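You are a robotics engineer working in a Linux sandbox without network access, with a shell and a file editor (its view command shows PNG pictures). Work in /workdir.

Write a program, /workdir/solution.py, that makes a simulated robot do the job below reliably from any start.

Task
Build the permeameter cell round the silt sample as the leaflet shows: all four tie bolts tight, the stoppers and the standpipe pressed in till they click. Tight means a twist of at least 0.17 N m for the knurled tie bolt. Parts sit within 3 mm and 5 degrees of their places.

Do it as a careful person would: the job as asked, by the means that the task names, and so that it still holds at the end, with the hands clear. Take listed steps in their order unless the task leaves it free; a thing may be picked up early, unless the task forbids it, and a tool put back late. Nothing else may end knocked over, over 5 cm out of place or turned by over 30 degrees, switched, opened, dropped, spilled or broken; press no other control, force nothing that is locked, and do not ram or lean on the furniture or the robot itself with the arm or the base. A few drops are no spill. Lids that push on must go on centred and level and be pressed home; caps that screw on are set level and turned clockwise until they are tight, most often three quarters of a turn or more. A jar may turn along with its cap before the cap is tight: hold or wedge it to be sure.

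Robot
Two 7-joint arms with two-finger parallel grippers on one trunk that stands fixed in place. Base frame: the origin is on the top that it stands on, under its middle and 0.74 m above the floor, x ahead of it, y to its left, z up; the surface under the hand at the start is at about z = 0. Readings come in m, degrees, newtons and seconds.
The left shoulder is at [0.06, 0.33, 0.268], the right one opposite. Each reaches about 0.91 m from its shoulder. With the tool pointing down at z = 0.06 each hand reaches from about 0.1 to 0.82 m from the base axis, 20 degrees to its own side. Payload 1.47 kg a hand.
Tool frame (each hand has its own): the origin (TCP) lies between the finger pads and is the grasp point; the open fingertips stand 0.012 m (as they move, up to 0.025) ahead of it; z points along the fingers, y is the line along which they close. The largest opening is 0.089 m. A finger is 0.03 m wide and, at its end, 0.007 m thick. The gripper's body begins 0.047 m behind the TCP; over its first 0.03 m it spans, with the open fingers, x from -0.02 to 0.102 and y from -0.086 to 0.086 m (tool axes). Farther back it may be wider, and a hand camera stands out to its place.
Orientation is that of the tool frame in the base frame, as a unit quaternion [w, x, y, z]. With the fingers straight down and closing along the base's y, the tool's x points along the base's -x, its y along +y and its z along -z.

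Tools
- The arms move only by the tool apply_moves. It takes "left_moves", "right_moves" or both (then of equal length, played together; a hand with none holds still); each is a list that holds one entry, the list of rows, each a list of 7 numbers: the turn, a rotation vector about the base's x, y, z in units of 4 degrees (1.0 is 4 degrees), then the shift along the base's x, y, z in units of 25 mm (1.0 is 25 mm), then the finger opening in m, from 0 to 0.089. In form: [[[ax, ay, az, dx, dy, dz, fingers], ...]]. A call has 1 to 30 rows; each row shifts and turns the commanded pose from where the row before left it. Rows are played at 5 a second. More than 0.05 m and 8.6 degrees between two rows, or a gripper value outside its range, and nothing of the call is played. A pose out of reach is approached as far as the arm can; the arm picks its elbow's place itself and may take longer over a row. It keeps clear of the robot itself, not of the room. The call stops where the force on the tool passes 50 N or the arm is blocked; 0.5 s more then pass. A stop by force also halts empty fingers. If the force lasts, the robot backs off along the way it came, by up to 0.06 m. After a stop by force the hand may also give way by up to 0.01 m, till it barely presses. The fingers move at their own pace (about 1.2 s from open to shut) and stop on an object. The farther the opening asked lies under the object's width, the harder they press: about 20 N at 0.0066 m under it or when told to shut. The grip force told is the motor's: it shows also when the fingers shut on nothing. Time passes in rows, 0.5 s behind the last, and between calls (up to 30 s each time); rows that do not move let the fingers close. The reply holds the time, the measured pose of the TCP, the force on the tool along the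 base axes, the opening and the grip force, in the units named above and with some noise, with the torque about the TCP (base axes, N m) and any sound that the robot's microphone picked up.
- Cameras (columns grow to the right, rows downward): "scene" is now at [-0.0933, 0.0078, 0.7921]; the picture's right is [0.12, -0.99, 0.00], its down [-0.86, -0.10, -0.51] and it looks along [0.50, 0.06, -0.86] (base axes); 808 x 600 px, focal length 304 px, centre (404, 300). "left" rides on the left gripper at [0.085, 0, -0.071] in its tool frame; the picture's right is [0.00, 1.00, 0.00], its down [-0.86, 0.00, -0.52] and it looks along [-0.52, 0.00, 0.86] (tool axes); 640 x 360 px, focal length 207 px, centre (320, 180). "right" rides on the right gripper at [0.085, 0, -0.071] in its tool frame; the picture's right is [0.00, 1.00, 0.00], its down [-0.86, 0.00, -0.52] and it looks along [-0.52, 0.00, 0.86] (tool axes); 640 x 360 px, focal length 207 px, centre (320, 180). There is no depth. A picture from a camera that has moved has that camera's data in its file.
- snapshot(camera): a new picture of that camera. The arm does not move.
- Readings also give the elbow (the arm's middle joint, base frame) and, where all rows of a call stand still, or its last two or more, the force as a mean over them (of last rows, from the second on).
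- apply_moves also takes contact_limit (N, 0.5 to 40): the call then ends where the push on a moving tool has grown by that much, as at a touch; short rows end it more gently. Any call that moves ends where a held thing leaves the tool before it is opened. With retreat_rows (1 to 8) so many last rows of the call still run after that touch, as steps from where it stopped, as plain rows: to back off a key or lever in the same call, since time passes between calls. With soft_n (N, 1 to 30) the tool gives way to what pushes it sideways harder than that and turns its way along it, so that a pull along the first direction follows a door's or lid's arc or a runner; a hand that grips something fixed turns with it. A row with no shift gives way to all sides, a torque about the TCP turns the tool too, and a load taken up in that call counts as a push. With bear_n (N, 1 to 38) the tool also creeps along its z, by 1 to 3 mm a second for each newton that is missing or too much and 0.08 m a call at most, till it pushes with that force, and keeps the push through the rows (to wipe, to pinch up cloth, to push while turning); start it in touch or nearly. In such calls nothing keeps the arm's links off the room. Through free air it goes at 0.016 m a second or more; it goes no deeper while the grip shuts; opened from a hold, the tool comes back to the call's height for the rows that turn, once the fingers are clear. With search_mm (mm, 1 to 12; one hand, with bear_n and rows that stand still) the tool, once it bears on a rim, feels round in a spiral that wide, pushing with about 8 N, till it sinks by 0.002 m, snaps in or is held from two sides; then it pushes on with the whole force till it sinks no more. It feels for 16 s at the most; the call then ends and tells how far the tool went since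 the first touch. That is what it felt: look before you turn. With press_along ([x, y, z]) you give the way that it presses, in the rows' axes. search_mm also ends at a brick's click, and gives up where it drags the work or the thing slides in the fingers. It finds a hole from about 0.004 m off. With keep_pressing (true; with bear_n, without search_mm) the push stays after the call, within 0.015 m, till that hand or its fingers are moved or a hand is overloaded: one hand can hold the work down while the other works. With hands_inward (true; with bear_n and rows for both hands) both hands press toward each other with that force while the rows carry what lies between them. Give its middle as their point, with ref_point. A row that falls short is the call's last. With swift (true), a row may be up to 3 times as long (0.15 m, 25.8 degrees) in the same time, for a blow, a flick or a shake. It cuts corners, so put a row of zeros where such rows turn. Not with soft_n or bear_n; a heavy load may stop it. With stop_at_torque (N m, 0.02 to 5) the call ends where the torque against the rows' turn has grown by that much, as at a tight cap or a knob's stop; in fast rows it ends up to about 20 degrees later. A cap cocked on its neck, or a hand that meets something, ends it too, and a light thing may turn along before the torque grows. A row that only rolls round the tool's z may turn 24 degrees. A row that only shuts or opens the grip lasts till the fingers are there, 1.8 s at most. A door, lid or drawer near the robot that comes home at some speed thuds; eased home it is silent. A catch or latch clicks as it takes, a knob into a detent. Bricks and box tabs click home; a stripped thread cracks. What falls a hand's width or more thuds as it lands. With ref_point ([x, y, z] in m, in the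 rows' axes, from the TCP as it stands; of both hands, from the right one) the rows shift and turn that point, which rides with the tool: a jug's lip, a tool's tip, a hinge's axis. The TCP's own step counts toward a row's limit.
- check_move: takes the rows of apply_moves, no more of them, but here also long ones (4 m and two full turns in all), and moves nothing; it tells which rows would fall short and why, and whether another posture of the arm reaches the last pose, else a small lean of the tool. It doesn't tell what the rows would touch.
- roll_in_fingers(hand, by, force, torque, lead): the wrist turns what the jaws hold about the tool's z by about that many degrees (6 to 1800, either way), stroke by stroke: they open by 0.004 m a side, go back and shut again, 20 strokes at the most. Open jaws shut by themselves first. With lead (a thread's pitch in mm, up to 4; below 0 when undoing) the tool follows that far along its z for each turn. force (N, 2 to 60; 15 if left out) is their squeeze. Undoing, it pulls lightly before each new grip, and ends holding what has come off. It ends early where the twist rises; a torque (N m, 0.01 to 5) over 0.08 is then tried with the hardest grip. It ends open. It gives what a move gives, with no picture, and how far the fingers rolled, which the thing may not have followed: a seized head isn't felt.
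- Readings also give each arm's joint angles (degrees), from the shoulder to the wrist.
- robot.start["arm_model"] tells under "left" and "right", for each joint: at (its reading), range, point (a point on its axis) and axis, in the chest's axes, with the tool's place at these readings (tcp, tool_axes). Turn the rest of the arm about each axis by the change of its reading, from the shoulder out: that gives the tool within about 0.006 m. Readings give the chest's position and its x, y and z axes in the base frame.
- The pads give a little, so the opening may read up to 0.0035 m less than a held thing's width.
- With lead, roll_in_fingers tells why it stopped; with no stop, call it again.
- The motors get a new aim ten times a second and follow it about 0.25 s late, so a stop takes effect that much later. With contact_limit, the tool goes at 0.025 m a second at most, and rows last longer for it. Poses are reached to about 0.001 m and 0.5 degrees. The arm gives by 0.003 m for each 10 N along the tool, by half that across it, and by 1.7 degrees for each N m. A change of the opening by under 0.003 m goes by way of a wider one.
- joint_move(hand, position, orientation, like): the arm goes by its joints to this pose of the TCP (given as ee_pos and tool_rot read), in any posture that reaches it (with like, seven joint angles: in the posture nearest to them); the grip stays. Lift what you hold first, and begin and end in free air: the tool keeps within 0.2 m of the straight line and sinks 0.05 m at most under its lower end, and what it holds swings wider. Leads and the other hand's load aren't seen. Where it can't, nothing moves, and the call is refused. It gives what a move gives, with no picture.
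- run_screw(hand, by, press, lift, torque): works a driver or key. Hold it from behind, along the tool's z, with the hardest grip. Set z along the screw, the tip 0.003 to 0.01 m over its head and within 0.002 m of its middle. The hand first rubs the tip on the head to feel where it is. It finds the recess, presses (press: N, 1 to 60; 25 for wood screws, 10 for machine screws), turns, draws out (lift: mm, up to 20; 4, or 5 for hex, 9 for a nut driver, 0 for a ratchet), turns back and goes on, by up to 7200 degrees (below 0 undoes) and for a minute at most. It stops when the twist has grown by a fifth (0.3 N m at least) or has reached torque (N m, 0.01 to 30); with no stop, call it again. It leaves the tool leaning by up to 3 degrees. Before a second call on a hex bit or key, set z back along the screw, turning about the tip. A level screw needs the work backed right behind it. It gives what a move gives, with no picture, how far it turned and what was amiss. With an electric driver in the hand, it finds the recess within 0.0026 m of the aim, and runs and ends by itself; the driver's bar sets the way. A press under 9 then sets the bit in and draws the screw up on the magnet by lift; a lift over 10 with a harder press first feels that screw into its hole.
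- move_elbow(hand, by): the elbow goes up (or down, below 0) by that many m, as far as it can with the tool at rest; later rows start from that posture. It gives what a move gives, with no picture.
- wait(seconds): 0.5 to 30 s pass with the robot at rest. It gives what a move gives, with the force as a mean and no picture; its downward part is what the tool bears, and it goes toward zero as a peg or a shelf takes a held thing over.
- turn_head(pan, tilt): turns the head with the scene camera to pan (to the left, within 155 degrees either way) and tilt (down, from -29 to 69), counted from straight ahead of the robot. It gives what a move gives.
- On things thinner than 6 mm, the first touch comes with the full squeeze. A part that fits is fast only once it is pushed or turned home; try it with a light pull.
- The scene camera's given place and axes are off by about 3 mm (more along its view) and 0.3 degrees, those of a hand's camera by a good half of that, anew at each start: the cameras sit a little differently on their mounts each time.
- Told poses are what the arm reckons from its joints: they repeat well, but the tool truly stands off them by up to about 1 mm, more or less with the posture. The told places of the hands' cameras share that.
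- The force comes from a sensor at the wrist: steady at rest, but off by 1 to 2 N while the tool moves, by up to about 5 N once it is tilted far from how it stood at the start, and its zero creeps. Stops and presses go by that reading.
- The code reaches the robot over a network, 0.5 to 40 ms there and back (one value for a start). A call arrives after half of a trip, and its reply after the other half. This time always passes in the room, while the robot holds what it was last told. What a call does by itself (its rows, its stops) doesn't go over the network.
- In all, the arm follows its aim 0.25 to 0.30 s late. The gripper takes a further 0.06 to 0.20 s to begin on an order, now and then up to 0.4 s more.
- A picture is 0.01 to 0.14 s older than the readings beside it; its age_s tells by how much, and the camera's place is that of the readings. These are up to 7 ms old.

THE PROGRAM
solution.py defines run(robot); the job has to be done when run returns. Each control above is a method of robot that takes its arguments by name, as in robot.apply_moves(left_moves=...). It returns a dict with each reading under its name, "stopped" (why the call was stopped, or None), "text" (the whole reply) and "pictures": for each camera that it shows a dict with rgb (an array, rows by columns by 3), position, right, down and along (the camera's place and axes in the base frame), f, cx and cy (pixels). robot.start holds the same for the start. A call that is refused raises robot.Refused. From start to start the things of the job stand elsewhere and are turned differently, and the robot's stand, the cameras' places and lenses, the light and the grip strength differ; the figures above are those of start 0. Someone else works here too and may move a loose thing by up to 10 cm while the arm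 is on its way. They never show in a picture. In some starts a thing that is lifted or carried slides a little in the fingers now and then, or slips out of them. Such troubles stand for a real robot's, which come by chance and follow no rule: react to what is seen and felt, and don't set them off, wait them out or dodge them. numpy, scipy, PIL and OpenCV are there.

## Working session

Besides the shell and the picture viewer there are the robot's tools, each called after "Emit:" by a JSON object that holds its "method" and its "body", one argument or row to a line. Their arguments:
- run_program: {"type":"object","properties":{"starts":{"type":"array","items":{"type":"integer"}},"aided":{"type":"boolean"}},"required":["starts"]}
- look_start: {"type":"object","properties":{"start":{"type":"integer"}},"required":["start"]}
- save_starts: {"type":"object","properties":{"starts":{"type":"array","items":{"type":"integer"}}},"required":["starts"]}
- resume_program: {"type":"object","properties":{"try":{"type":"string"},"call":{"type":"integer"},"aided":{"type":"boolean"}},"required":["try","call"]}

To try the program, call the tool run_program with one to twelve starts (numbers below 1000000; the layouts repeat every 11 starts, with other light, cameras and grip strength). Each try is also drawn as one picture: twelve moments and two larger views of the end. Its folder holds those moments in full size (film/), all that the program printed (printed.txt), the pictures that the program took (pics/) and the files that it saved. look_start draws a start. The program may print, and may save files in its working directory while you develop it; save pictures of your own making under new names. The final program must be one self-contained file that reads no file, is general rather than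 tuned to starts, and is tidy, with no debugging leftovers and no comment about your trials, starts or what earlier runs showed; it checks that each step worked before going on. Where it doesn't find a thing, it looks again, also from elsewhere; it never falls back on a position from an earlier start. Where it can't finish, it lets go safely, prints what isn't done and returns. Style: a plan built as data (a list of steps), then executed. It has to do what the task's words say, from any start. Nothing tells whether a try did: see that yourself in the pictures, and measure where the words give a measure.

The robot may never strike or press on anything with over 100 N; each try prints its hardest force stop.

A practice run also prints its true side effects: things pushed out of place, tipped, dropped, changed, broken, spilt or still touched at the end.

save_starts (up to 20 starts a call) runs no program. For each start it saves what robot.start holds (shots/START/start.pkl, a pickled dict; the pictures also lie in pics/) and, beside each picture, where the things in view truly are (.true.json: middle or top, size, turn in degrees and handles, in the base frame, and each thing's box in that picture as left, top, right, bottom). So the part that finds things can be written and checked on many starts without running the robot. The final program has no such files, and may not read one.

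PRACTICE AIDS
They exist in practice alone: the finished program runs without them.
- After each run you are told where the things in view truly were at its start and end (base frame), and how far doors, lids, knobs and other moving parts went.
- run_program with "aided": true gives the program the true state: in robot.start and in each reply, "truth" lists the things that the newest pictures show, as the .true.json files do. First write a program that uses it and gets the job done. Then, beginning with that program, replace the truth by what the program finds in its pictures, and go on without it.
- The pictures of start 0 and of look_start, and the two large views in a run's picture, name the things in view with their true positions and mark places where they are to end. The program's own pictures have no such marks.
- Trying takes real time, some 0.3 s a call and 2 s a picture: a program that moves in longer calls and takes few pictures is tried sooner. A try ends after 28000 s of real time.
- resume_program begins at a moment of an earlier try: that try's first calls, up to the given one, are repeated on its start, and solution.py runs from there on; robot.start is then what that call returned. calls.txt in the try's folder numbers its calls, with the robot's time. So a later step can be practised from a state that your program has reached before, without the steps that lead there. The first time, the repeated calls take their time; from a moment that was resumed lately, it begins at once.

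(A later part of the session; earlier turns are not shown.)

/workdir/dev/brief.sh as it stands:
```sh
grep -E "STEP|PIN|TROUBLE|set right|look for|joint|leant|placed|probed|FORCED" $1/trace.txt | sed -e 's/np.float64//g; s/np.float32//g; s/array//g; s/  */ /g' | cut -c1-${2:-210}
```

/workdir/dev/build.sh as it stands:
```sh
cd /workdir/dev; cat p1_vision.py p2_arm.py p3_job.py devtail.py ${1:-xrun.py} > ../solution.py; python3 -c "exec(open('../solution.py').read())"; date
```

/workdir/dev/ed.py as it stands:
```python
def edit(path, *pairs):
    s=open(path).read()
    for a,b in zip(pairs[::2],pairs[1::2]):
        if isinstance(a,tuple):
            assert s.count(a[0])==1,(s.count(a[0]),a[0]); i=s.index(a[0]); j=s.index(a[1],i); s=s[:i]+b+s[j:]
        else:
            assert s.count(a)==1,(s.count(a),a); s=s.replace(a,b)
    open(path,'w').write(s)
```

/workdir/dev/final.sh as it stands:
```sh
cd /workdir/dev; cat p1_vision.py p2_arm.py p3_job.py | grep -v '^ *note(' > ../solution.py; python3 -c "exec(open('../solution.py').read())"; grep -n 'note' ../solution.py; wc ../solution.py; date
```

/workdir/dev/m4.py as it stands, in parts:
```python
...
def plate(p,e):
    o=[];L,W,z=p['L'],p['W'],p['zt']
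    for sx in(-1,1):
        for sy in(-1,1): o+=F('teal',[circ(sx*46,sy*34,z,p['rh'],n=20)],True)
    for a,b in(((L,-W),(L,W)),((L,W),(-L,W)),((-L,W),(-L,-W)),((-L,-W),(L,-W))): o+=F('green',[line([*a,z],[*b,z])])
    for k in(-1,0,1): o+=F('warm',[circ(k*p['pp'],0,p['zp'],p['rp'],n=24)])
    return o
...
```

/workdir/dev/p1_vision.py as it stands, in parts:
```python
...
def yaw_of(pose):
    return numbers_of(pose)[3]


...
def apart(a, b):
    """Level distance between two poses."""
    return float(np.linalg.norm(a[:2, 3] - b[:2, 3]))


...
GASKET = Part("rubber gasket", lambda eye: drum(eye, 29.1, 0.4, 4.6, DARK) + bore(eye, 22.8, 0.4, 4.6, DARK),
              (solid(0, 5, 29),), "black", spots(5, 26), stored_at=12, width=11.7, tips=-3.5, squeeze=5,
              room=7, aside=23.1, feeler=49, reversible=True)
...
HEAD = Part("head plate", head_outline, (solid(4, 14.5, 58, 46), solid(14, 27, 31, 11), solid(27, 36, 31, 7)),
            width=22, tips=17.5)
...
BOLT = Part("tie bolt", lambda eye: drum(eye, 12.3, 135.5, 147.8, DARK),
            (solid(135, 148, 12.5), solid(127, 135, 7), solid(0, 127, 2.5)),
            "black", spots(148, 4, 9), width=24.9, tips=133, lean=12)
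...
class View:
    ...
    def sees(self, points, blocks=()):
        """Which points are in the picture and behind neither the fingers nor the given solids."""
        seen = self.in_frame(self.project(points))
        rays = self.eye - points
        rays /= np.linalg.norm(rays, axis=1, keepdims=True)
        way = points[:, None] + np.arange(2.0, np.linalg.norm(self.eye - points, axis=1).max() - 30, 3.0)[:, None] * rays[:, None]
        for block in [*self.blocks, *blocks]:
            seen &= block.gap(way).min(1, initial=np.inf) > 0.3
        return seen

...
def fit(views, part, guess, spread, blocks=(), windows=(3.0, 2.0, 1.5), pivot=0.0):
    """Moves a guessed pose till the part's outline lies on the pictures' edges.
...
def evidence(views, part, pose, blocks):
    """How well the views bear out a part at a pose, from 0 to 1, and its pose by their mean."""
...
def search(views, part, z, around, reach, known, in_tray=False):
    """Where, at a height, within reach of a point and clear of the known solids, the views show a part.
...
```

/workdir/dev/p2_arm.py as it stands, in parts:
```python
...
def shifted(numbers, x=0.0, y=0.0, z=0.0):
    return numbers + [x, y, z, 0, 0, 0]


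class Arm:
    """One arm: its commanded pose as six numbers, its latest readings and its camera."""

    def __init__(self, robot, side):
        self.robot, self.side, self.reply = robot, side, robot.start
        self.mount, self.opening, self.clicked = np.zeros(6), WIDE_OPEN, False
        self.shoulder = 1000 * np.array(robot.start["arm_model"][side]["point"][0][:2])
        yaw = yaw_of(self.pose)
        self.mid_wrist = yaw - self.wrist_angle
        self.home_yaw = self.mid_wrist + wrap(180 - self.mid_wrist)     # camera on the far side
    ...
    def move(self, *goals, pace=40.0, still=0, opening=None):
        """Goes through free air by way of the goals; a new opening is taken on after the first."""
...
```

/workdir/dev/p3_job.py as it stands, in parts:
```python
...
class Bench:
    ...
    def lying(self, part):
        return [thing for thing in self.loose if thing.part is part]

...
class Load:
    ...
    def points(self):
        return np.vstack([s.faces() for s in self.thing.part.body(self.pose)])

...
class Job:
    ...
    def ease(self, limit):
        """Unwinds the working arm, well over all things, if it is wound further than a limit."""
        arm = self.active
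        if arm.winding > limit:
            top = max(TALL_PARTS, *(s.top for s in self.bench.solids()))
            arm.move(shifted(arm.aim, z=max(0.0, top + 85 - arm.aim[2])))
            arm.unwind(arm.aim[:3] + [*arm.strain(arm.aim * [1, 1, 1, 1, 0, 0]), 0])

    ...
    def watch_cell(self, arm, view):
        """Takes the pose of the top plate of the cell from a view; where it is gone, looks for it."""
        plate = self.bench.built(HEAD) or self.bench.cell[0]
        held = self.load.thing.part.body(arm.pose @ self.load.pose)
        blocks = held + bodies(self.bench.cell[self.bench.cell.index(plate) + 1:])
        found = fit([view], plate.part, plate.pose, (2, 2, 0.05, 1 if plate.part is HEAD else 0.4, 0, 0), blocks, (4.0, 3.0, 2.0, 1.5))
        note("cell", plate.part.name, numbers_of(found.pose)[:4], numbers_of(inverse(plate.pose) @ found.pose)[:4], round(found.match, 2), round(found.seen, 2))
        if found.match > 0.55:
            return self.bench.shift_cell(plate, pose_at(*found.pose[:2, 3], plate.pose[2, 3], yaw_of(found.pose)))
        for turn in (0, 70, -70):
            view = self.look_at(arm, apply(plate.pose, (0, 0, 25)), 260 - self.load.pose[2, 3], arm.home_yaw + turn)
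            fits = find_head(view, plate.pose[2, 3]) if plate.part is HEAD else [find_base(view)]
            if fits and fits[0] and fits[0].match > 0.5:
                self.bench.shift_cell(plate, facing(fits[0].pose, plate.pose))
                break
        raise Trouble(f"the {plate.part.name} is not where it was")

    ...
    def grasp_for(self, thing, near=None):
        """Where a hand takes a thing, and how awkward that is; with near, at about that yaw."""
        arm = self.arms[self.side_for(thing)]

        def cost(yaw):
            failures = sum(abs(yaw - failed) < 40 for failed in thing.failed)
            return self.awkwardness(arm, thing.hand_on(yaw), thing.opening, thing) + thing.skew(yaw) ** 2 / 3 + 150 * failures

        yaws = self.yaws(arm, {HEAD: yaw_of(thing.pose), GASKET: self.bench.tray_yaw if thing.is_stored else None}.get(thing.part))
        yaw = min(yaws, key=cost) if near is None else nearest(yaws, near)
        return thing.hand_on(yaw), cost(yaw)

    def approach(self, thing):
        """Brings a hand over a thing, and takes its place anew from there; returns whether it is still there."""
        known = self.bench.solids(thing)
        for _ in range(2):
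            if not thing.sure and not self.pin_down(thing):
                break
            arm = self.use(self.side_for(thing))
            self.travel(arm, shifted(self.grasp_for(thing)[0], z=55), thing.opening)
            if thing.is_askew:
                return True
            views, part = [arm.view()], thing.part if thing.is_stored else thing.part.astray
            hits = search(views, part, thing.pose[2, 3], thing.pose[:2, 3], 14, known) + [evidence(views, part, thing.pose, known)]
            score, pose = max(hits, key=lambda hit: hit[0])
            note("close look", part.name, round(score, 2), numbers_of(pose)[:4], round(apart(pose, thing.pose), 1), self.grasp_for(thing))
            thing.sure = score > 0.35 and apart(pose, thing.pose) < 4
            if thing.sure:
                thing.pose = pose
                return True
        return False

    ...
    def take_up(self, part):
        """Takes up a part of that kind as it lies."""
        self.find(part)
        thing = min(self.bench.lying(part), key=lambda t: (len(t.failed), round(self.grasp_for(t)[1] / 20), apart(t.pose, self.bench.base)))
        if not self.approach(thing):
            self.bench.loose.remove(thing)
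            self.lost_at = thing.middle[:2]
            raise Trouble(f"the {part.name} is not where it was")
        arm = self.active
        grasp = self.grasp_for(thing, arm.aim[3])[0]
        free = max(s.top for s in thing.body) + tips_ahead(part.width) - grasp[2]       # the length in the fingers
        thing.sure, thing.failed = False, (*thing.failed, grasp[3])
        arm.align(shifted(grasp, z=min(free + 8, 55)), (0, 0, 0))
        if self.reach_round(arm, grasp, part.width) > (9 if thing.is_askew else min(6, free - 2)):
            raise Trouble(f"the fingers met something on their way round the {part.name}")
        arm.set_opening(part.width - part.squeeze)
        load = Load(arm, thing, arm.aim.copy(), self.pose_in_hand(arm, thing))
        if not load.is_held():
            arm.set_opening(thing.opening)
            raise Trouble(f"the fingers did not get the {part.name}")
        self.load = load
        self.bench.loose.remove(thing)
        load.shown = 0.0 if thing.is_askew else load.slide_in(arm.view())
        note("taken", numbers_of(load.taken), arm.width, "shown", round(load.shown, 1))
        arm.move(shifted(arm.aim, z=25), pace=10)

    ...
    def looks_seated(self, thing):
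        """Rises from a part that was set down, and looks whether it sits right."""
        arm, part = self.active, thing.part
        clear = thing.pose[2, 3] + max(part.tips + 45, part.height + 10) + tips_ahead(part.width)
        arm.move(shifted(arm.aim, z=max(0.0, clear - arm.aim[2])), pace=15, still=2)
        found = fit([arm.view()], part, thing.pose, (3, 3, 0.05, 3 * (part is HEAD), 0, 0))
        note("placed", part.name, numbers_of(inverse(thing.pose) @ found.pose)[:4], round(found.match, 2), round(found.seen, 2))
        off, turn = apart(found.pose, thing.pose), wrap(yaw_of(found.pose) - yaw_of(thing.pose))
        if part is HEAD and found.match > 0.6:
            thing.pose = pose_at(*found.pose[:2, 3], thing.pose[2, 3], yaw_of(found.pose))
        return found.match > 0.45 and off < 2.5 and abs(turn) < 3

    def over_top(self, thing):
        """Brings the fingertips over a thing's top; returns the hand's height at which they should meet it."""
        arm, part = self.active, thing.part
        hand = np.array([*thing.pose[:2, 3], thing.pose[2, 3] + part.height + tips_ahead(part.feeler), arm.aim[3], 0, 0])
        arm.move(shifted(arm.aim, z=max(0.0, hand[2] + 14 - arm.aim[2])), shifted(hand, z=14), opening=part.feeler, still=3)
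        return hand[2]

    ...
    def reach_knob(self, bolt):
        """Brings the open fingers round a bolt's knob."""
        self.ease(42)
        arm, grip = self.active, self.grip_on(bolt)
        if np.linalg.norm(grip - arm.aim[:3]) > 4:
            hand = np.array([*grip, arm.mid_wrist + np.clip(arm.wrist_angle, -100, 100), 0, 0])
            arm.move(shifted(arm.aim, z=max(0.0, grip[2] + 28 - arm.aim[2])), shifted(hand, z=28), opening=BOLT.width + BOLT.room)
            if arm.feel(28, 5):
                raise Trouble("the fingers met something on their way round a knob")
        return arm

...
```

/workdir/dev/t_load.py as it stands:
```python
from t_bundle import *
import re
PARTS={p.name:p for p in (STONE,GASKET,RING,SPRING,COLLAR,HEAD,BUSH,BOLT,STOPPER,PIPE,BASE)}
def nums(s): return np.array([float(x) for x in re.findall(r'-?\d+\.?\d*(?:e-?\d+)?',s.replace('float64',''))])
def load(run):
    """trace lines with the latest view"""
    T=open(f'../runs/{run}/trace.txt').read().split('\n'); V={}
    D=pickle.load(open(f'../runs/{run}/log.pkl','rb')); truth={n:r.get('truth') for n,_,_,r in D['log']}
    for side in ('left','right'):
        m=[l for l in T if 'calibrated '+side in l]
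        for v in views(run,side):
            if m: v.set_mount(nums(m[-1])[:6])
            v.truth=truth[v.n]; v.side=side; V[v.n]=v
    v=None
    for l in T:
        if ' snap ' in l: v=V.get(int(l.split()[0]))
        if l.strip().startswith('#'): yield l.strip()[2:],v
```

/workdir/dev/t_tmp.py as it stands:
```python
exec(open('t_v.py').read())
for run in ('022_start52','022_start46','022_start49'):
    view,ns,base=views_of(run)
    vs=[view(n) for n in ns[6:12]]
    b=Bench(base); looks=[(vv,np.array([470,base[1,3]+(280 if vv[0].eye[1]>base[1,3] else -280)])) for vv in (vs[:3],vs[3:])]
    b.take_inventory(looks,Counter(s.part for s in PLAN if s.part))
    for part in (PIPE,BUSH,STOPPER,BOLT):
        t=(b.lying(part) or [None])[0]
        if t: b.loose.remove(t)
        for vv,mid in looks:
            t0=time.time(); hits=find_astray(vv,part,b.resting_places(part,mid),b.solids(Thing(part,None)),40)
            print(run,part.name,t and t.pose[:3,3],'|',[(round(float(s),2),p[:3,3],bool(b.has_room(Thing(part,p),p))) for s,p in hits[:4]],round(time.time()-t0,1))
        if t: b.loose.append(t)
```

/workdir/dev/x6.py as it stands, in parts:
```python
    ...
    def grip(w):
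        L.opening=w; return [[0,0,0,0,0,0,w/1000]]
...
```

```bash
cd /workdir/dev; for n in 351 1260 1281 1296 1322 1583; do sed -n ${n}p ../solution.py; done; cat > e6.py <<'E'
from ed import edit
edit('p1_vision.py',
'''        way = points[:, None] + np.arange(2.0, np.linalg.norm(self.eye - points, axis=1).max() - 30, 3.0)[:, None] * rays[:, None]
''','''        steps = np.arange(2.0, np.linalg.norm(self.eye - points, axis=1).max() - 30, 3.0)
        way = points[:, None] + steps[:, None] * rays[:, None]
''')
edit('p3_job.py',
'''        found = fit([view], plate.part, plate.pose, (2, 2, 0.05, 1 if plate.part is HEAD else 0.4, 0, 0), blocks, (4.0, 3.0, 2.0, 1.5))
''','''        spread = (2, 2, 0.05, 1 if plate.part is HEAD else 0.4, 0, 0)
        found = fit([view], plate.part, plate.pose, spread, blocks, (4.0, 3.0, 2.0, 1.5))
''',
'''        yaws = self.yaws(arm, {HEAD: yaw_of(thing.pose), GASKET: self.bench.tray_yaw if thing.is_stored else None}.get(thing.part))
''','''        along = {HEAD: yaw_of(thing.pose), GASKET: self.bench.tray_yaw if thing.is_stored else None}
        yaws = self.yaws(arm, along.get(thing.part))
''',
'''            hits = search(views, part, thing.pose[2, 3], thing.pose[:2, 3], 14, known) + [evidence(views, part, thing.pose, known)]
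            score, pose = max(hits, key=lambda hit: hit[0])
''','''            hits = search(views, part, thing.pose[2, 3], thing.pose[:2, 3], 14, known)
            score, pose = max([*hits, evidence(views, part, thing.pose, known)], key=lambda hit: hit[0])
''',
'''        thing = min(self.bench.lying(part), key=lambda t: (len(t.failed), round(self.grasp_for(t)[1] / 20), apart(t.pose, self.bench.base)))
''','''        thing = min(self.bench.lying(part),
                    key=lambda t: (len(t.failed), round(self.grasp_for(t)[1] / 20), apart(t.pose, self.bench.base)))
''',
'''            arm.move(shifted(arm.aim, z=max(0.0, grip[2] + 28 - arm.aim[2])), shifted(hand, z=28), opening=BOLT.width + BOLT.room)
''','''            arm.move(at_least(arm.aim, grip[2] + 28), shifted(hand, z=28), opening=BOLT.width + BOLT.room)
''',
'arm.move(shifted(arm.aim, z=max(0.0, top + 85 - arm.aim[2])))','arm.move(at_least(arm.aim, top + 85))',
'arm.move(shifted(arm.aim, z=max(0.0, clear - arm.aim[2])), pace=15','arm.move(at_least(arm.aim, clear), pace=15',
'arm.move(shifted(arm.aim, z=max(0.0, hand[2] + 14 - arm.aim[2])), shifted','arm.move(at_least(arm.aim, hand[2] + 14), shifted')
edit('p2_arm.py','''class Arm:
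''','''def at_least(numbers, z):
    """The same place, raised to a height if it is under that."""
    return shifted(numbers, z=max(0.0, z - numbers[2]))


class Arm:
''')
E
python3 e6.py; sh final.sh; python3 t_tmp.py | sed 's/array//g; s/  */ /g' | cut -c1-200 | head -8
```

```text
        way = points[:, None] + np.arange(2.0, np.linalg.norm(self.eye - points, axis=1).max() - 30, 3.0)[:, None] * rays[:, None]
        found = fit([view], plate.part, plate.pose, (2, 2, 0.05, 1 if plate.part is HEAD else 0.4, 0, 0), blocks, (4.0, 3.0, 2.0, 1.5))
        yaws = self.yaws(arm, {HEAD: yaw_of(thing.pose), GASKET: self.bench.tray_yaw if thing.is_stored else None}.get(thing.part))
            hits = search(views, part, thing.pose[2, 3], thing.pose[:2, 3], 14, known) + [evidence(views, part, thing.pose, known)]
        thing = min(self.bench.lying(part), key=lambda t: (len(t.failed), round(self.grasp_for(t)[1] / 20), apart(t.pose, self.bench.base)))
            arm.move(shifted(arm.aim, z=max(0.0, grip[2] + 28 - arm.aim[2])), shifted(hand, z=28), opening=BOLT.width + BOLT.room)
 1727 10168 83865 ../solution.py
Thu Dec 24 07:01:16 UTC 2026
022_start52 standpipe None | [(0.51, ([426.62, 328.29, 8. ]), True), (0.03, ([430.66, 316.95, 8. ]), True)] 0.6
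022_start52 standpipe None | [(0.14, ([ 409.03, -281.71, 8. ]), True), (0.11, ([ 395.86, -294.09, 8. ]), True), (0.09, ([ 403.78, -314.69, 8. ]), False), (0.09, ([ 429.12, -273.7 , 8. ]), True)] 1.3
022_start52 bolt bush [487.48 347.62 6. ] | [(0.75, ([487.48, 347.62, 6. ]), True), (0.3, ([331.95, 129.45, 6. ]), True), (0.23, ([316.06, 127.8 , 6. ]), True), (0.0, ([299.08, 183.04, 6. ]), True)] 1
022_start52 bolt bush [487.48 347.62 6. ] | [(0.21, ([ 323.7 , -230.23, 6. ]), True), (0.19, ([ 298.57, -291.07, 6. ]), True), (0.18, ([ 303.16, -467.51, 6. ]), True), (0.17, ([ 377.73, -486.75, 6. ])
022_start52 stopper [424.57 207.81 8. ] | [(0.75, ([424.57, 207.81, 8. ]), True), (0.75, ([426.31, 267.73, 8. ]), False), (0.14, ([437.01, 263.17, 8. ]), False)] 0.5
022_start52 stopper [424.57 207.81 8. ] | [] 0.2
022_start52 tie bolt [354.04 350.23 4. ] | [(0.74, ([354.04, 350.23, 4. ]), True), (0.26, ([370.25, 194.26, 4. ]), True), (0.18, ([376.08, 244.95, 4. ]), True), (0.17, ([377.19, 291.04, 4. ]), True)] 
022_start52 tie bolt [354.04 350.23 4. ] | [(0.16, ([ 460.64, -221.54, 4. ]), True)] 0.4
```

```bash
cd /workdir/runs; grep -h -E 'pinned (standpipe|tie bolt|bolt bush|stopper)' 023_*/trace.txt | sed 's/np.float64//g; s/array//g; s/  */ /g' | cut -c1-150; grep -h 'close look standpipe' 02[23]_*/trace.txt | awk '{print $5}' | sort -n | tr '\n' ' '
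```

```text
 # pinned standpipe [((0.73), ([432.16, 333.82, 82.96]), 0), (0.0, ([425.38, 320.56, 81.35]), 0)]
 # pinned stopper [((0.75), ([420.12, 214.56, 18.9 ]), 0)]
 # pinned tie bolt [((0.7), ([349.94, 355.87, 75.4 ]), 0)]
 # pinned standpipe [((0.7), ([430.32, 437.16, 84.37]), 0)]
 # pinned tie bolt [((0.69), ([349.08, 288.78, 75.38]), 0)]
 # pinned standpipe [((0.7), ([426.11, 315.81, 84.38]), 0)]
 # pinned standpipe [((0.62), ([425.65, 328.25, 85.09]), 0), ((0.05), ([438.33, 327.87, 84.22]), 0)]
 # pinned bolt bush [((0.71), ([483.85, 239.62, 11.58]), 0)]
 # pinned standpipe [((0.69), ([420.28, 264.52, 84.24]), 0)]
 # pinned bolt bush [((0.72), ([480.33, 285.66, 10.66]), 0)]
 # pinned standpipe [((0.71), ([406.78, 396.2 , 83.97]), 0)]
 # pinned bolt bush [((0.7), ([466.89, 363.14, 11.9 ]), 0)]
 # pinned tie bolt [((0.7), ([359.98, 151.19, 76.82]), 0)]
 # pinned standpipe [((0.71), ([433.69, 238.6 , 83.86]), 0), ((0.03), ([446.12, 238.31, 85.3 ]), 0)]
0.41 0.49 0.5 0.53 0.57 0.61 0.64 0.64 0.67 0.68 0.71 0.71 0.72 0.72 0.72 
```

Emit:
{"method": "run_program", "body": {
  "starts": [1001,1002,1003,1004,1005,1006,1007,1008]
}}

```text
start 1001: the program ran to its end; ended at 944 s after 435 calls; force stops 0; side effects: none; picture: runs/024_start1001/film.png
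truly, at the start (base frame, m): permeameter base middle [0.477, -0.078, 0.017], turned 107.0 degrees; porous stone middle [0.592, -0.291, 0.011], turned 85.0 degrees; rubber gasket middle [0.514, -0.285, 0.015], turned 85.0 degrees; sample ring middle [0.433, -0.278, 0.032], turned 85.0 degrees; porous stone middle [0.584, -0.395, 0.011], turned 85.0 degrees; rubber gasket middle [0.506, -0.389, 0.015], turned 85.0 degrees; cell spring middle [0.424, -0.382, 0.021], turned 85.0 degrees; cell collar middle [0.351, -0.324, 0.026], turned 85.0 degrees; cell head plate middle [0.583, 0.177, 0.023], turned 90.0 degrees; bolt bush middle [0.493, 0.096, 0.013], turned 90.0 degrees; bolt bush middle [0.493, 0.15, 0.013], turned 90.0 degrees; bolt bush middle [0.493, 0.204, 0.013], turned 90.0 degrees; bolt bush middle [0.493, 0.258, 0.013], turned 90.0 degrees; knurled tie bolt middle [0.359, 0.097, 0.078], turned 90.0 degrees; knurled tie bolt middle [0.359, 0.151, 0.078], turned 90.0 degrees; knurled tie bolt middle [0.359, 0.205, 0.078], turned 90.0 degrees
truly, at the end (base frame, m): permeameter base middle [0.477, -0.078, 0.017], turned 107.0 degrees; rubber gasket middle [0.48, -0.088, 0.027], turned -60.0 degrees; sample ring middle [0.48, -0.088, 0.058], turned 107.0 degrees; porous stone middle [0.48, -0.089, 0.088], turned 86.0 degrees; rubber gasket middle [0.481, -0.088, 0.088], turned 6.0 degrees; cell collar middle [0.48, -0.089, 0.113], turned 85.0 degrees; cell head plate middle [0.479, -0.089, 0.148], turned -73.0 degrees; bolt bush middle [0.434, -0.054, 0.146], turned 75.0 degrees; bolt bush middle [0.525, -0.123, 0.146], turned 83.0 degrees; bolt bush middle [0.46, -0.142, 0.146], turned 112.0 degrees; bolt bush middle [0.499, -0.035, 0.146], turned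 89.0 degrees; knurled tie bolt middle [0.434, -0.054, 0.099], turned 80.0 degrees; knurled tie bolt middle [0.526, -0.123, 0.099], turned -111.0 degrees; knurled tie bolt middle [0.46, -0.142, 0.099], turned 18.0 degrees; knurled tie bolt middle [0.499, -0.035, 0.099], turned 21.0 degrees; bleed stopper middle [0.486, -0.112, 0.171], turned 45.0 degrees
start bolt 2: the bolt did not go down as it was turned
The cell is built.

start 1002: the program ran to its end; ended at 1014 s after 432 calls; force stops 0; side effects: none; picture: runs/024_start1002/film.png
truly, at the start (base frame, m): permeameter base middle [0.515, -0.032, 0.017], turned 64.0 degrees; porous stone middle [0.594, -0.262, 0.011], turned 87.0 degrees; rubber gasket middle [0.516, -0.258, 0.015], turned 87.0 degrees; sample ring middle [0.434, -0.254, 0.032], turned 87.0 degrees; porous stone middle [0.589, -0.366, 0.011], turned 87.0 degrees; rubber gasket middle [0.511, -0.362, 0.015], turned 87.0 degrees; cell spring middle [0.429, -0.358, 0.021], turned 87.0 degrees; cell collar middle [0.354, -0.302, 0.026], turned 87.0 degrees; cell head plate middle [0.575, 0.238, 0.023], turned 88.0 degrees; bolt bush middle [0.483, 0.16, 0.013], turned 88.0 degrees; bolt bush middle [0.485, 0.214, 0.013], turned 88.0 degrees; bolt bush middle [0.486, 0.268, 0.013], turned 88.0 degrees; bolt bush middle [0.488, 0.322, 0.013], turned 88.0 degrees; knurled tie bolt middle [0.349, 0.164, 0.078], turned 88.0 degrees; knurled tie bolt middle [0.351, 0.218, 0.078], turned 88.0 degrees; knurled tie bolt middle [0.352, 0.272, 0.078], turned 88.0 degrees
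truly, at the end (base frame, m): permeameter base middle [0.515, -0.032, 0.017], turned 64.0 degrees; rubber gasket middle [0.509, -0.041, 0.027], turned 53.0 degrees; sample ring middle [0.509, -0.041, 0.058], turned 64.0 degrees; rubber gasket middle [0.509, -0.04, 0.088], turned 7.0 degrees; cell collar middle [0.51, -0.041, 0.113], turned 86.0 degrees; cell head plate middle [0.51, -0.04, 0.148], turned 64.0 degrees; bolt bush middle [0.521, -0.097, 0.146], turned 43.0 degrees; bolt bush middle [0.459, -0.067, 0.146], turned 88.0 degrees; knurled tie bolt middle [0.52, -0.098, 0.099], turned -10.0 degrees; knurled tie bolt middle [0.499, 0.015, 0.099], turned -21.0 degrees; knurled tie bolt middle [0.561, -0.015, 0.099], turned -4.0 degrees; knurled tie bolt middle [0.459, -0.068, 0.099], turned 0.0 degrees; bleed stopper middle [0.52, -0.019, 0.171], turned 110.0 degrees; bleed stopper middle [0.5, -0.062, 0.171], turned 163.0 degrees; standpipe middle [0.51, -0.04, 0.233], turned 88.0 degrees; tie bolt tray middle [0.471, 0.242, 0.063], turned 88.0 degrees
The cell is built.

start 1003: the program ran to its end; ended at 1096 s after 478 calls; force stops 0; side effects: none; picture: runs/024_start1003/film.png
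truly, at the start (base frame, m): permeameter base middle [0.511, -0.05, 0.017], turned 60.0 degrees; porous stone middle [0.595, -0.308, 0.011], turned 84.0 degrees; rubber gasket middle [0.518, -0.299, 0.015], turned 84.0 degrees; sample ring middle [0.436, -0.29, 0.032], turned 84.0 degrees; porous stone middle [0.584, -0.411, 0.011], turned 84.0 degrees; rubber gasket middle [0.506, -0.403, 0.015], turned 84.0 degrees; cell spring middle [0.425, -0.394, 0.021], turned 84.0 degrees; cell collar middle [0.353, -0.334, 0.026], turned 84.0 degrees; cell head plate middle [0.575, 0.259, 0.023], turned 84.0 degrees; bolt bush middle [0.477, 0.188, 0.013], turned 84.0 degrees; bolt bush middle [0.483, 0.241, 0.013], turned 84.0 degrees; bolt bush middle [0.488, 0.295, 0.013], turned 84.0 degrees; bolt bush middle [0.494, 0.349, 0.013], turned 84.0 degrees; knurled tie bolt middle [0.344, 0.201, 0.078], turned 84.0 degrees; knurled tie bolt middle [0.35, 0.255, 0.078], turned 84.0 degrees; knurled tie bolt middle [0.355, 0.309, 0.078], turned 84.0 degrees
truly, at the end (base frame, m): permeameter base middle [0.511, -0.05, 0.017], turned 60.0 degrees; rubber gasket middle [0.505, -0.059, 0.027], turned -31.0 degrees; sample ring middle [0.505, -0.06, 0.058], turned 60.0 degrees; porous stone middle [0.505, -0.059, 0.088], turned 85.0 degrees; rubber gasket middle [0.506, -0.059, 0.088], turned 6.0 degrees; cell collar middle [0.505, -0.06, 0.113], turned 87.0 degrees; cell head plate middle [0.504, -0.06, 0.148], turned 60.0 degrees; bolt bush middle [0.512, -0.116, 0.146], turned 38.0 degrees; bolt bush middle [0.498, -0.002, 0.146], turned 38.0 degrees; bolt bush middle [0.558, -0.037, 0.146], turned 83.0 degrees; bolt bush middle [0.453, -0.082, 0.146], turned 82.0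 degrees; knurled tie bolt middle [0.512, -0.116, 0.099], turned -86.0 degrees; knurled tie bolt middle [0.499, -0.002, 0.099], turned -13.0 degrees; knurled tie bolt middle [0.558, -0.037, 0.099], turned -2.0 degrees; knurled tie bolt middle [0.453, -0.082, 0.099], turned 177.0 degrees; bleed stopper middle [0.516, -0.039, 0.171], turned -6.0 degrees
put on the collar: the cell collar is not where it was
The cell is built.

start 1004: the program ran to its end; ended at 1079 s after 432 calls; force stops 0; side effects: none; picture: runs/024_start1004/film.png
truly, at the start (base frame, m): permeameter base middle [0.468, 0.097, 0.017], turned 86.0 degrees; porous stone middle [0.593, -0.153, 0.011], turned 87.0 degrees; rubber gasket middle [0.515, -0.149, 0.015], turned 87.0 degrees; sample ring middle [0.433, -0.144, 0.032], turned 87.0 degrees; porous stone middle [0.587, -0.257, 0.011], turned 87.0 degrees; rubber gasket middle [0.509, -0.253, 0.015], turned 87.0 degrees; cell spring middle [0.427, -0.248, 0.021], turned 87.0 degrees; cell collar middle [0.352, -0.192, 0.026], turned 87.0 degrees; cell head plate middle [0.569, 0.345, 0.023], turned 90.0 degrees; bolt bush middle [0.48, 0.264, 0.013], turned 90.0 degrees; bolt bush middle [0.479, 0.318, 0.013], turned 90.0 degrees; bolt bush middle [0.479, 0.372, 0.013], turned 90.0 degrees; bolt bush middle [0.479, 0.426, 0.013], turned 90.0 degrees; knurled tie bolt middle [0.346, 0.264, 0.078], turned 90.0 degrees; knurled tie bolt middle [0.345, 0.318, 0.078], turned 90.0 degrees; knurled tie bolt middle [0.345, 0.372, 0.078], turned 90.0 degrees
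truly, at the end (base frame, m): permeameter base middle [0.468, 0.096, 0.017], turned 86.0 degrees; rubber gasket middle [0.467, 0.086, 0.027], turned 76.0 degrees; sample ring middle [0.466, 0.086, 0.058], turned 87.0 degrees; porous stone middle [0.467, 0.086, 0.088], turned 87.0 degrees; rubber gasket middle [0.467, 0.086, 0.088], turned 9.0 degrees; cell collar middle [0.468, 0.085, 0.113], turned 87.0 degrees; cell head plate middle [0.467, 0.084, 0.148], turned 86.0 degrees; bolt bush middle [0.436, 0.133, 0.146], turned 64.0 degrees; bolt bush middle [0.497, 0.037, 0.146], turned 63.0 degrees; bolt bush middle [0.43, 0.041, 0.146], turned 91.0 degrees; bolt bush middle [0.504, 0.128, 0.146], turned 84.0 degrees; knurled tie bolt middle [0.498, 0.037, 0.099], turned -6.0 degrees; knurled tie bolt middle [0.43, 0.042, 0.099], turned -19.0 degrees; knurled tie bolt middle [0.504, 0.129, 0.099], turned -163.0 degrees; knurled tie bolt middle [0.436, 0.134, 0.099], turned 169.0 degrees; bleed stopper middle [0.465, 0.061, 0.171], turned 23.0 degrees
The cell is built.

start 1005: the program ran to its end; ended at 1081 s after 488 calls; force stops 0; side effects: none; picture: runs/024_start1005/film.png
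truly, at the start (base frame, m): permeameter base middle [0.405, -0.064, 0.017], turned 85.0 degrees; porous stone middle [0.588, -0.244, 0.011], turned 91.0 degrees; rubber gasket middle [0.51, -0.246, 0.015], turned 91.0 degrees; sample ring middle [0.428, -0.248, 0.032], turned 91.0 degrees; porous stone middle [0.591, -0.348, 0.011], turned 91.0 degrees; rubber gasket middle [0.513, -0.35, 0.015], turned 91.0 degrees; cell spring middle [0.431, -0.352, 0.021], turned 91.0 degrees; cell collar middle [0.352, -0.302, 0.026], turned 91.0 degrees; cell head plate middle [0.585, 0.193, 0.023], turned 90.0 degrees; bolt bush middle [0.495, 0.112, 0.013], turned 90.0 degrees; bolt bush middle [0.495, 0.166, 0.013], turned 90.0 degrees; bolt bush middle [0.494, 0.22, 0.013], turned 90.0 degrees; bolt bush middle [0.494, 0.274, 0.013], turned 90.0 degrees; knurled tie bolt middle [0.361, 0.111, 0.078], turned 90.0 degrees; knurled tie bolt middle [0.361, 0.165, 0.078], turned 90.0 degrees; knurled tie bolt middle [0.36, 0.219, 0.078], turned 90.0 degrees
truly, at the end (base frame, m): permeameter base middle [0.404, -0.064, 0.017], turned 85.0 degrees; rubber gasket middle [0.404, -0.075, 0.027], turned 74.0 degrees; sample ring middle [0.404, -0.075, 0.058], turned 85.0 degrees; porous stone middle [0.404, -0.074, 0.088], turned 87.0 degrees; rubber gasket middle [0.404, -0.074, 0.088], turned 6.0 degrees; cell collar middle [0.404, -0.074, 0.113], turned 91.0 degrees; cell head plate middle [0.403, -0.074, 0.148], turned 85.0 degrees; bolt bush middle [0.434, -0.123, 0.146], turned 60.0 degrees; bolt bush middle [0.374, -0.026, 0.146], turned 62.0 degrees; bolt bush middle [0.442, -0.032, 0.146], turned 92.0 degrees; bolt bush middle [0.366, -0.117, 0.146], turned 101.0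 degrees; knurled tie bolt middle [0.433, -0.124, 0.099], turned 30.0 degrees; knurled tie bolt middle [0.374, -0.026, 0.099], turned 58.0 degrees; knurled tie bolt middle [0.441, -0.032, 0.099], turned 20.0 degrees; knurled tie bolt middle [0.366, -0.118, 0.099], turned 3.0 degrees; bleed stopper middle [0.406, -0.05, 0.171], turned 17.0 degrees
lay the upper stone: the right hand did not arrive (stopped in row 3 (right hand): the held thing left the tool; the commanded pose is now the measured one)
put in bolt 4: the left hand did not arrive (stopped in row 3 (left hand): the held thing left the tool; the commanded pose is now the measured one)
The cell is built.

start 1006: the program ran to its end; ended at 1088 s after 485 calls; force stops 0; side effects: none; picture: runs/024_start1006/film.png
truly, at the start (base frame, m): permeameter base middle [0.473, 0.179, 0.017], turned 102.0 degrees; porous stone middle [0.577, -0.027, 0.011], turned 91.0 degrees; rubber gasket middle [0.499, -0.028, 0.015], turned 91.0 degrees; sample ring middle [0.417, -0.029, 0.032], turned 91.0 degrees; porous stone middle [0.578, -0.131, 0.011], turned 91.0 degrees; rubber gasket middle [0.5, -0.132, 0.015], turned 91.0 degrees; cell spring middle [0.418, -0.133, 0.021], turned 91.0 degrees; cell collar middle [0.339, -0.082, 0.026], turned 91.0 degrees; cell head plate middle [0.567, 0.419, 0.023], turned 91.0 degrees; bolt bush middle [0.478, 0.336, 0.013], turned 91.0 degrees; bolt bush middle [0.477, 0.39, 0.013], turned 91.0 degrees; bolt bush middle [0.476, 0.444, 0.013], turned 91.0 degrees; bolt bush middle [0.475, 0.498, 0.013], turned 91.0 degrees; knurled tie bolt middle [0.344, 0.334, 0.078], turned 91.0 degrees; knurled tie bolt middle [0.343, 0.388, 0.078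], turned 91.0 degrees; knurled tie bolt middle [0.342, 0.442, 0.078], turned 91.0 degrees
truly, at the end (base frame, m): permeameter base middle [0.473, 0.179, 0.017], turned 102.0 degrees; rubber gasket middle [0.475, 0.168, 0.027], turned -62.0 degrees; sample ring middle [0.475, 0.168, 0.058], turned 101.0 degrees; porous stone middle [0.474, 0.169, 0.088], turned -11.0 degrees; rubber gasket middle [0.474, 0.169, 0.088], turned -39.0 degrees; cell collar middle [0.475, 0.169, 0.113], turned -7.0 degrees; cell head plate middle [0.475, 0.169, 0.148], turned -79.0 degrees; bolt bush middle [0.432, 0.207, 0.146], turned 33.0 degrees; bolt bush middle [0.517, 0.13, 0.146], turned 80.0 degrees; bolt bush middle [0.451, 0.117, 0.146], turned 98.0 degrees; bolt bush middle [0.499, 0.22, 0.146], turned 109.0 degrees; knurled tie bolt middle [0.499, 0.22, 0.099], turned -158.0 degrees; knurled tie bolt middle [0.451, 0.116, 0.099], turned -164.0 degrees; knurled tie bolt middle [0.432, 0.207, 0.099], turned 144.0 degrees; knurled tie bolt middle [0.517, 0.13, 0.099], turned -178.0 degrees; bleed stopper middle [0.479, 0.145, 0.171], turned 39.0 degrees
lay the lower stone: the right hand did not arrive (stopped in row 3 (right hand): the held thing left the tool; the commanded pose is now the measured one)
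lay the upper stone: the right hand did not arrive (stopped in row 3 (right hand): the held thing left the tool; the commanded pose is now the measured one)
The cell is built.

start 1007: the program ran to its end; ended at 981 s after 427 calls; force stops 0; side effects: none; picture: runs/024_start1007/film.png
truly, at the start (base frame, m): permeameter base middle [0.492, 0.055, 0.017], turned 57.0 degrees; porous stone middle [0.598, -0.169, 0.011], turned 89.0 degrees; rubber gasket middle [0.52, -0.168, 0.015], turned 89.0 degrees; sample ring middle [0.438, -0.167, 0.032], turned 89.0 degrees; porous stone middle [0.596, -0.273, 0.011], turned 89.0 degrees; rubber gasket middle [0.518, -0.272, 0.015], turned 89.0 degrees; cell spring middle [0.436, -0.271, 0.021], turned 89.0 degrees; cell collar middle [0.359, -0.217, 0.026], turned 89.0 degrees; cell head plate middle [0.576, 0.367, 0.023], turned 86.0 degrees; bolt bush middle [0.481, 0.293, 0.013], turned 86.0 degrees; bolt bush middle [0.484, 0.347, 0.013], turned 86.0 degrees; bolt bush middle [0.488, 0.401, 0.013], turned 86.0 degrees; bolt bush middle [0.492, 0.454, 0.013], turned 86.0 degrees; knurled tie bolt middle [0.347, 0.302, 0.078], turned 86.0 degrees; knurled tie bolt middle [0.351, 0.356, 0.078], turned 86.0 degrees; knurled tie bolt middle [0.354, 0.41, 0.078], turned 86.0 degrees
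truly, at the end (base frame, m): permeameter base middle [0.492, 0.056, 0.017], turned 57.0 degrees; rubber gasket middle [0.485, 0.047, 0.027], turned 66.0 degrees; sample ring middle [0.486, 0.047, 0.058], turned 56.0 degrees; porous stone middle [0.485, 0.047, 0.088], turned 88.0 degrees; rubber gasket middle [0.485, 0.047, 0.088], turned 5.0 degrees; cell collar middle [0.486, 0.047, 0.113], turned 89.0 degrees; cell head plate middle [0.486, 0.047, 0.148], turned 56.0 degrees; bolt bush middle [0.489, -0.011, 0.146], turned 32.0 degrees; bolt bush middle [0.482, 0.103, 0.146], turned 169.0 degrees; bolt bush middle [0.539, 0.066, 0.146], turned 79.0 degrees; bolt bush middle [0.432, 0.027, 0.146], turned 79.0 degrees; knurled tie bolt middle [0.539, 0.066, 0.099], turned -19.0 degrees; knurled tie bolt middle [0.432, 0.027, 0.099], turned 179.0 degrees; knurled tie bolt middle [0.489, -0.011, 0.099], turned 123.0 degrees; knurled tie bolt middle [0.483, 0.104, 0.099], turned 119.0 degrees; bleed stopper middle [0.5, 0.066, 0.171], turned 168.0 degrees
The cell is built.

start 1008: the program ran to its end; ended at 996 s after 430 calls; force stops 0; side effects: none; picture: runs/024_start1008/film.png
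truly, at the start (base frame, m): permeameter base middle [0.428, -0.027, 0.017], turned 72.0 degrees; porous stone middle [0.588, -0.284, 0.011], turned 86.0 degrees; rubber gasket middle [0.51, -0.278, 0.015], turned 86.0 degrees; sample ring middle [0.428, -0.273, 0.032], turned 86.0 degrees; porous stone middle [0.581, -0.387, 0.011], turned 86.0 degrees; rubber gasket middle [0.503, -0.382, 0.015], turned 86.0 degrees; cell spring middle [0.421, -0.376, 0.021], turned 86.0 degrees; cell collar middle [0.347, -0.319, 0.026], turned 86.0 degrees; cell head plate middle [0.571, 0.245, 0.023], turned 86.0 degrees; bolt bush middle [0.475, 0.171, 0.013], turned 86.0 degrees; bolt bush middle [0.479, 0.225, 0.013], turned 86.0 degrees; bolt bush middle [0.483, 0.278, 0.013], turned 86.0 degrees; bolt bush middle [0.487, 0.332, 0.013], turned 86.0 degrees; knurled tie bolt middle [0.341, 0.181, 0.078], turned 86.0 degrees; knurled tie bolt middle [0.345, 0.235, 0.078], turned 86.0 degrees; knurled tie bolt middle [0.35, 0.289, 0.078], turned 86.0 degrees
truly, at the end (base frame, m): permeameter base middle [0.428, -0.026, 0.017], turned 72.0 degrees; rubber gasket middle [0.424, -0.036, 0.027], turned 60.0 degrees; sample ring middle [0.423, -0.036, 0.058], turned 72.0 degrees; porous stone middle [0.424, -0.036, 0.088], turned 86.0 degrees; rubber gasket middle [0.423, -0.036, 0.088], turned 8.0 degrees; cell collar middle [0.424, -0.036, 0.113], turned 87.0 degrees; cell head plate middle [0.424, -0.036, 0.148], turned 72.0 degrees; bolt bush middle [0.443, -0.091, 0.146], turned 50.0 degrees; bolt bush middle [0.471, -0.003, 0.146], turned 95.0 degrees; bolt bush middle [0.378, -0.07, 0.146], turned 98.0 degrees; knurled tie bolt middle [0.442, -0.091, 0.099],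 turned 46.0 degrees; knurled tie bolt middle [0.406, 0.017, 0.099], turned 38.0 degrees; knurled tie bolt middle [0.471, -0.004, 0.099], turned -25.0 degrees; knurled tie bolt middle [0.378, -0.07, 0.099], turned -171.0 degrees; bleed stopper middle [0.431, -0.013, 0.171], turned 3.0 degrees; bleed stopper middle [0.417, -0.059, 0.171], turned 174.0 degrees
The cell is built.
```

```bash
cd /workdir/runs; ls 024_start1005 024_start1005/pics | head -20; wc -l 024_start1005/calls.txt; sed -n '1,3p' 024_start1005/calls.txt | cut -c1-300; grep -n 'left the tool' 024_start100[56]/calls.txt | cut -c1-250
```

```text
024_start1005:
calls.txt
film
film.png
pics
printed.txt
solution.py

024_start1005/pics:
000_left.json
000_left.png
000_right.json
000_right.png
000_scene.json
000_scene.png
006_right.json
006_right.png
009_right.json
009_right.png
012_right.json
488 024_start1005/calls.txt
1 6.4 s apply_moves
2 12.7 s apply_moves
3 17.1 s apply_moves
```

View /workdir/runs/024_start1005/film.png

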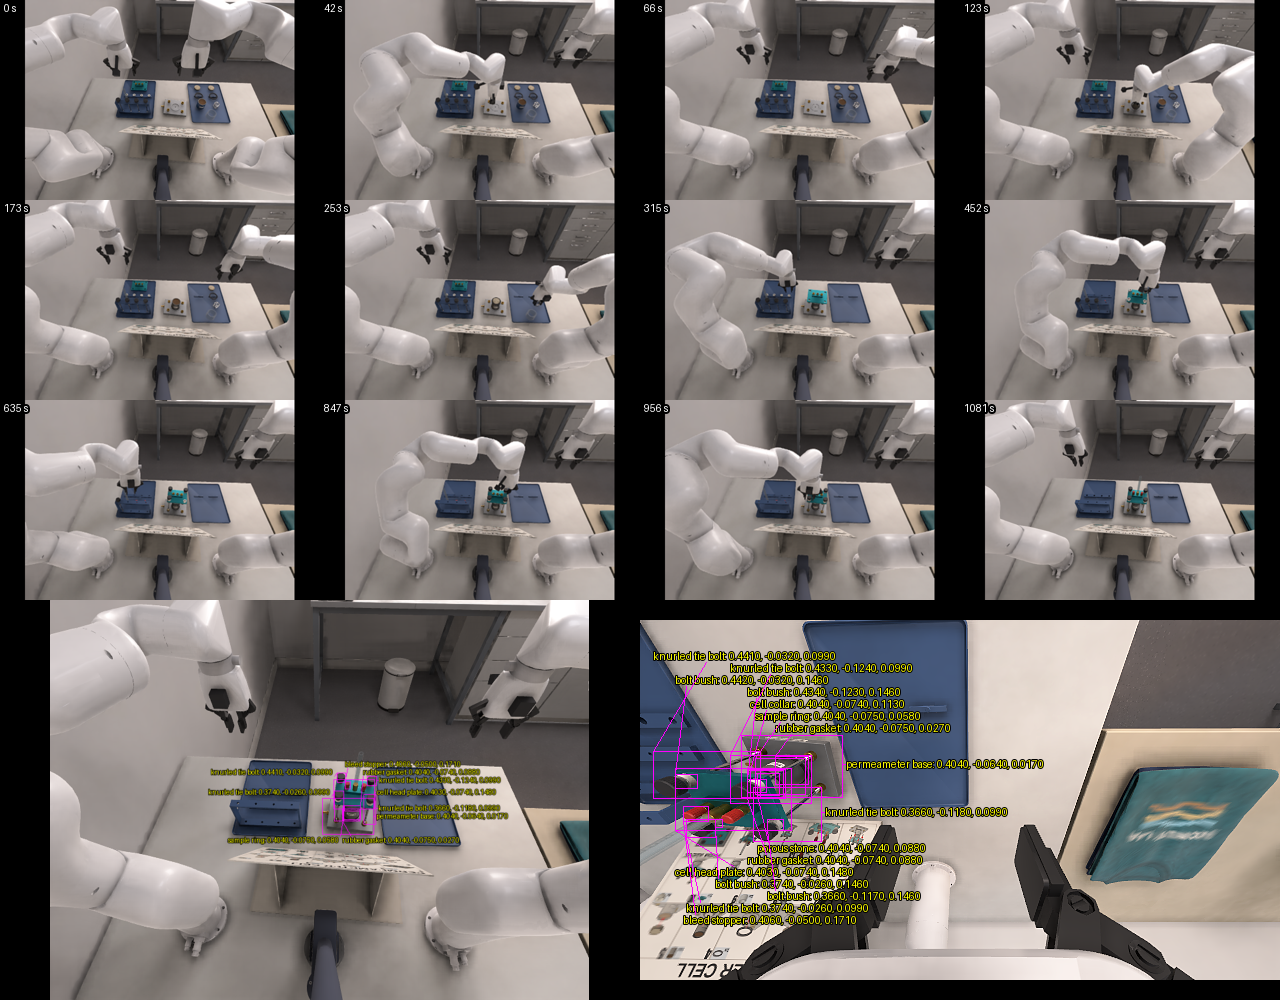

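```bash
cd /workdir/dev; cp ../solution.py final_024.py; sh build.sh; cat t_drops.py | head -30; cat > t_dr2.py <<'E'
import pickle,sys,glob,numpy as np,os
np.set_printoptions(precision=0,suppress=True,linewidth=220)
for d in sys.argv[1:]:
    D=pickle.load(open(f'../runs/{d}/log.pkl','rb')); L=[l for l in D['log']]
    for i,(n,name,kw,r) in enumerate(L):
        if 'left the tool' in str(r.get('stopped')):
            h='left' if 'left_moves' in kw else 'right'; prev=[l for l in L[:i] if l[1]=='apply_moves'][-2:]
            p0=1000*np.array(prev[-1][3][h+'_ee_pos']); rows=np.array(kw[h+'_moves'][0]); P=p0+25*np.cumsum(rows[:,3:6],0)
            k=int(r['stopped'].split('row ')[1].split()[0])
            print(d,n,'row',k,'of',len(rows),'t',[l[3]['time_s'] for l in prev],r['time_s'],'w',prev[-1][3][h+'_gripper_width'],'heard',r.get('heard'))
            print('    from',1000*np.array(prev[0][3][h+'_ee_pos']),p0,' path',*P[max(0,k-7):k])
E
python3 t_dr2.py 018_start22 019_start23 019_start29 019_start33 023_start65
```

```text
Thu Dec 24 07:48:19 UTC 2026
from t_load import *
import ast,glob,os
def drops():
    out=[]
    for path in sorted(glob.glob('../runs/020_*')):
        run=os.path.basename(path); T=open(path+'/trace.txt').read().split('\n'); V={}
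        D=pickle.load(open(path+'/log.pkl','rb')); truth={n:r.get('truth') for n,_,_,r in D['log']}
        for side in ('left','right'):
            m=[l for l in T if 'calibrated '+side in l]
            for v in views(run,side):
                v.set_mount(nums(m[-1])[:6]); v.truth=truth[v.n]; v.side=side; V[v.n]=v
        base=nums([l for l in T if 'calibrated' in l][-1])[6:]
        cur=None
        for l in T:
            if ' snap ' in l and cur is not None: cur['far' if 'true' not in cur else 'near'].append(V[int(l.split()[0])])
            if '# DROPPED' in l: cur=dict(run=run,part=next(p for n,p in PARTS.items() if n in l),far=[],near=[],mid=nums(l)[3:5],floor=nums(l)[0],base=pose_at(*base))
            if '# TRUE' in l: cur['true']=ast.literal_eval(l.split('TRUE')[1].strip())
            if '# LOOKED' in l: out.append(cur); cur=None
    return out
if __name__=='__main__':
    from geo import sheet
    ims=[]
    for d in drops():
        t=d['true']; c=1000*np.array(t['centre'])
        if 3<t['tilt']<177:
            for v in (d['far'][0],(d['near'] or d['far'])[1]):
                u=v.project(c).astype(int); im=np.pad(np.asarray(v.picture['rgb']),((100,100),(100,100),(0,0)))
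                u=np.clip(u,-40,[680,400]); h=55
                im=cv2.resize(im[u[1]+100-h:u[1]+100+h,u[0]+100-h:u[0]+100+h],(165,165),interpolation=cv2.INTER_CUBIC)
                cv2.putText(im,f"{d['run'][-2:]} {d['part'].name.split()[1]} {t['tilt']}",(2,12),0,0.45,(0,255,0),1); ims.append(im)
018_start22 56 row 8 of 16 t [101.8, 102.9] 105.0 w 0.0112 heard None
    from [ 538. -286.   39.] [ 537. -287.   65.]  path [ 537. -287.  107.] [ 537. -287.  107.] [ 531. -267.  107.] [ 525. -248.  107.] [ 519. -228.  107.] [ 514. -209.  107.] [ 508. -189.  107.]
019_start23 118 row 8 of 17 t [191.4, 192.6] 194.8 w 0.0333 heard thud
    from [ 431. -358.   36.] [ 430. -357.   62.]  path [ 430. -357.  121.] [ 430. -357.  151.] [ 430. -357.  151.] [ 439. -322.  151.] [ 448. -287.  151.] [ 457. -252.  151.] [ 466. -217.  151.]
019_start29 36 row 11 of 16 t [83.0, 84.2] 86.8 w 0.0432 heard None
    from [ 588. -284.   30.] [ 588. -284.   55.]  path [ 547. -222.  111.] [ 527. -191.  111.] [ 507. -161.  111.] [ 486. -130.  111.] [466. -99. 111.] [445. -68. 111.] [425. -37. 111.]
019_start29 179 row 8 of 17 t [266.4, 267.6] 269.6 w 0.0569 heard None
    from [ 348. -320.   42.] [ 348. -320.   66.]  path [ 348. -320.  129.] [ 348. -320.  160.] [ 348. -320.  191.] [ 348. -320.  191.] [ 357. -285.  191.] [ 367. -249.  191.] [ 377. -214.  191.]
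019_start33 37 row 14 of 17 t [85.3, 86.5] 89.8 w 0.0433 heard None
    from [ 592. -290.   30.] [ 591. -290.   54.]  path [ 530. -178.  110.] [ 517. -156.  110.] [ 505. -133.  110.] [ 493. -111.  110.] [480. -89. 110.] [480. -89. 110.] [480. -89.  88.]
023_start65 216 row 11 of 18 t [464.7, 466.0] 468.6 w 0.022 heard None
    from [557. 336.  46.] [557. 336.  71.]  path [526. 258.  72.] [515. 232.  73.] [505. 205.  86.] [502. 197. 120.] [498. 188. 154.] [495. 179. 188.] [484. 153. 188.]
```

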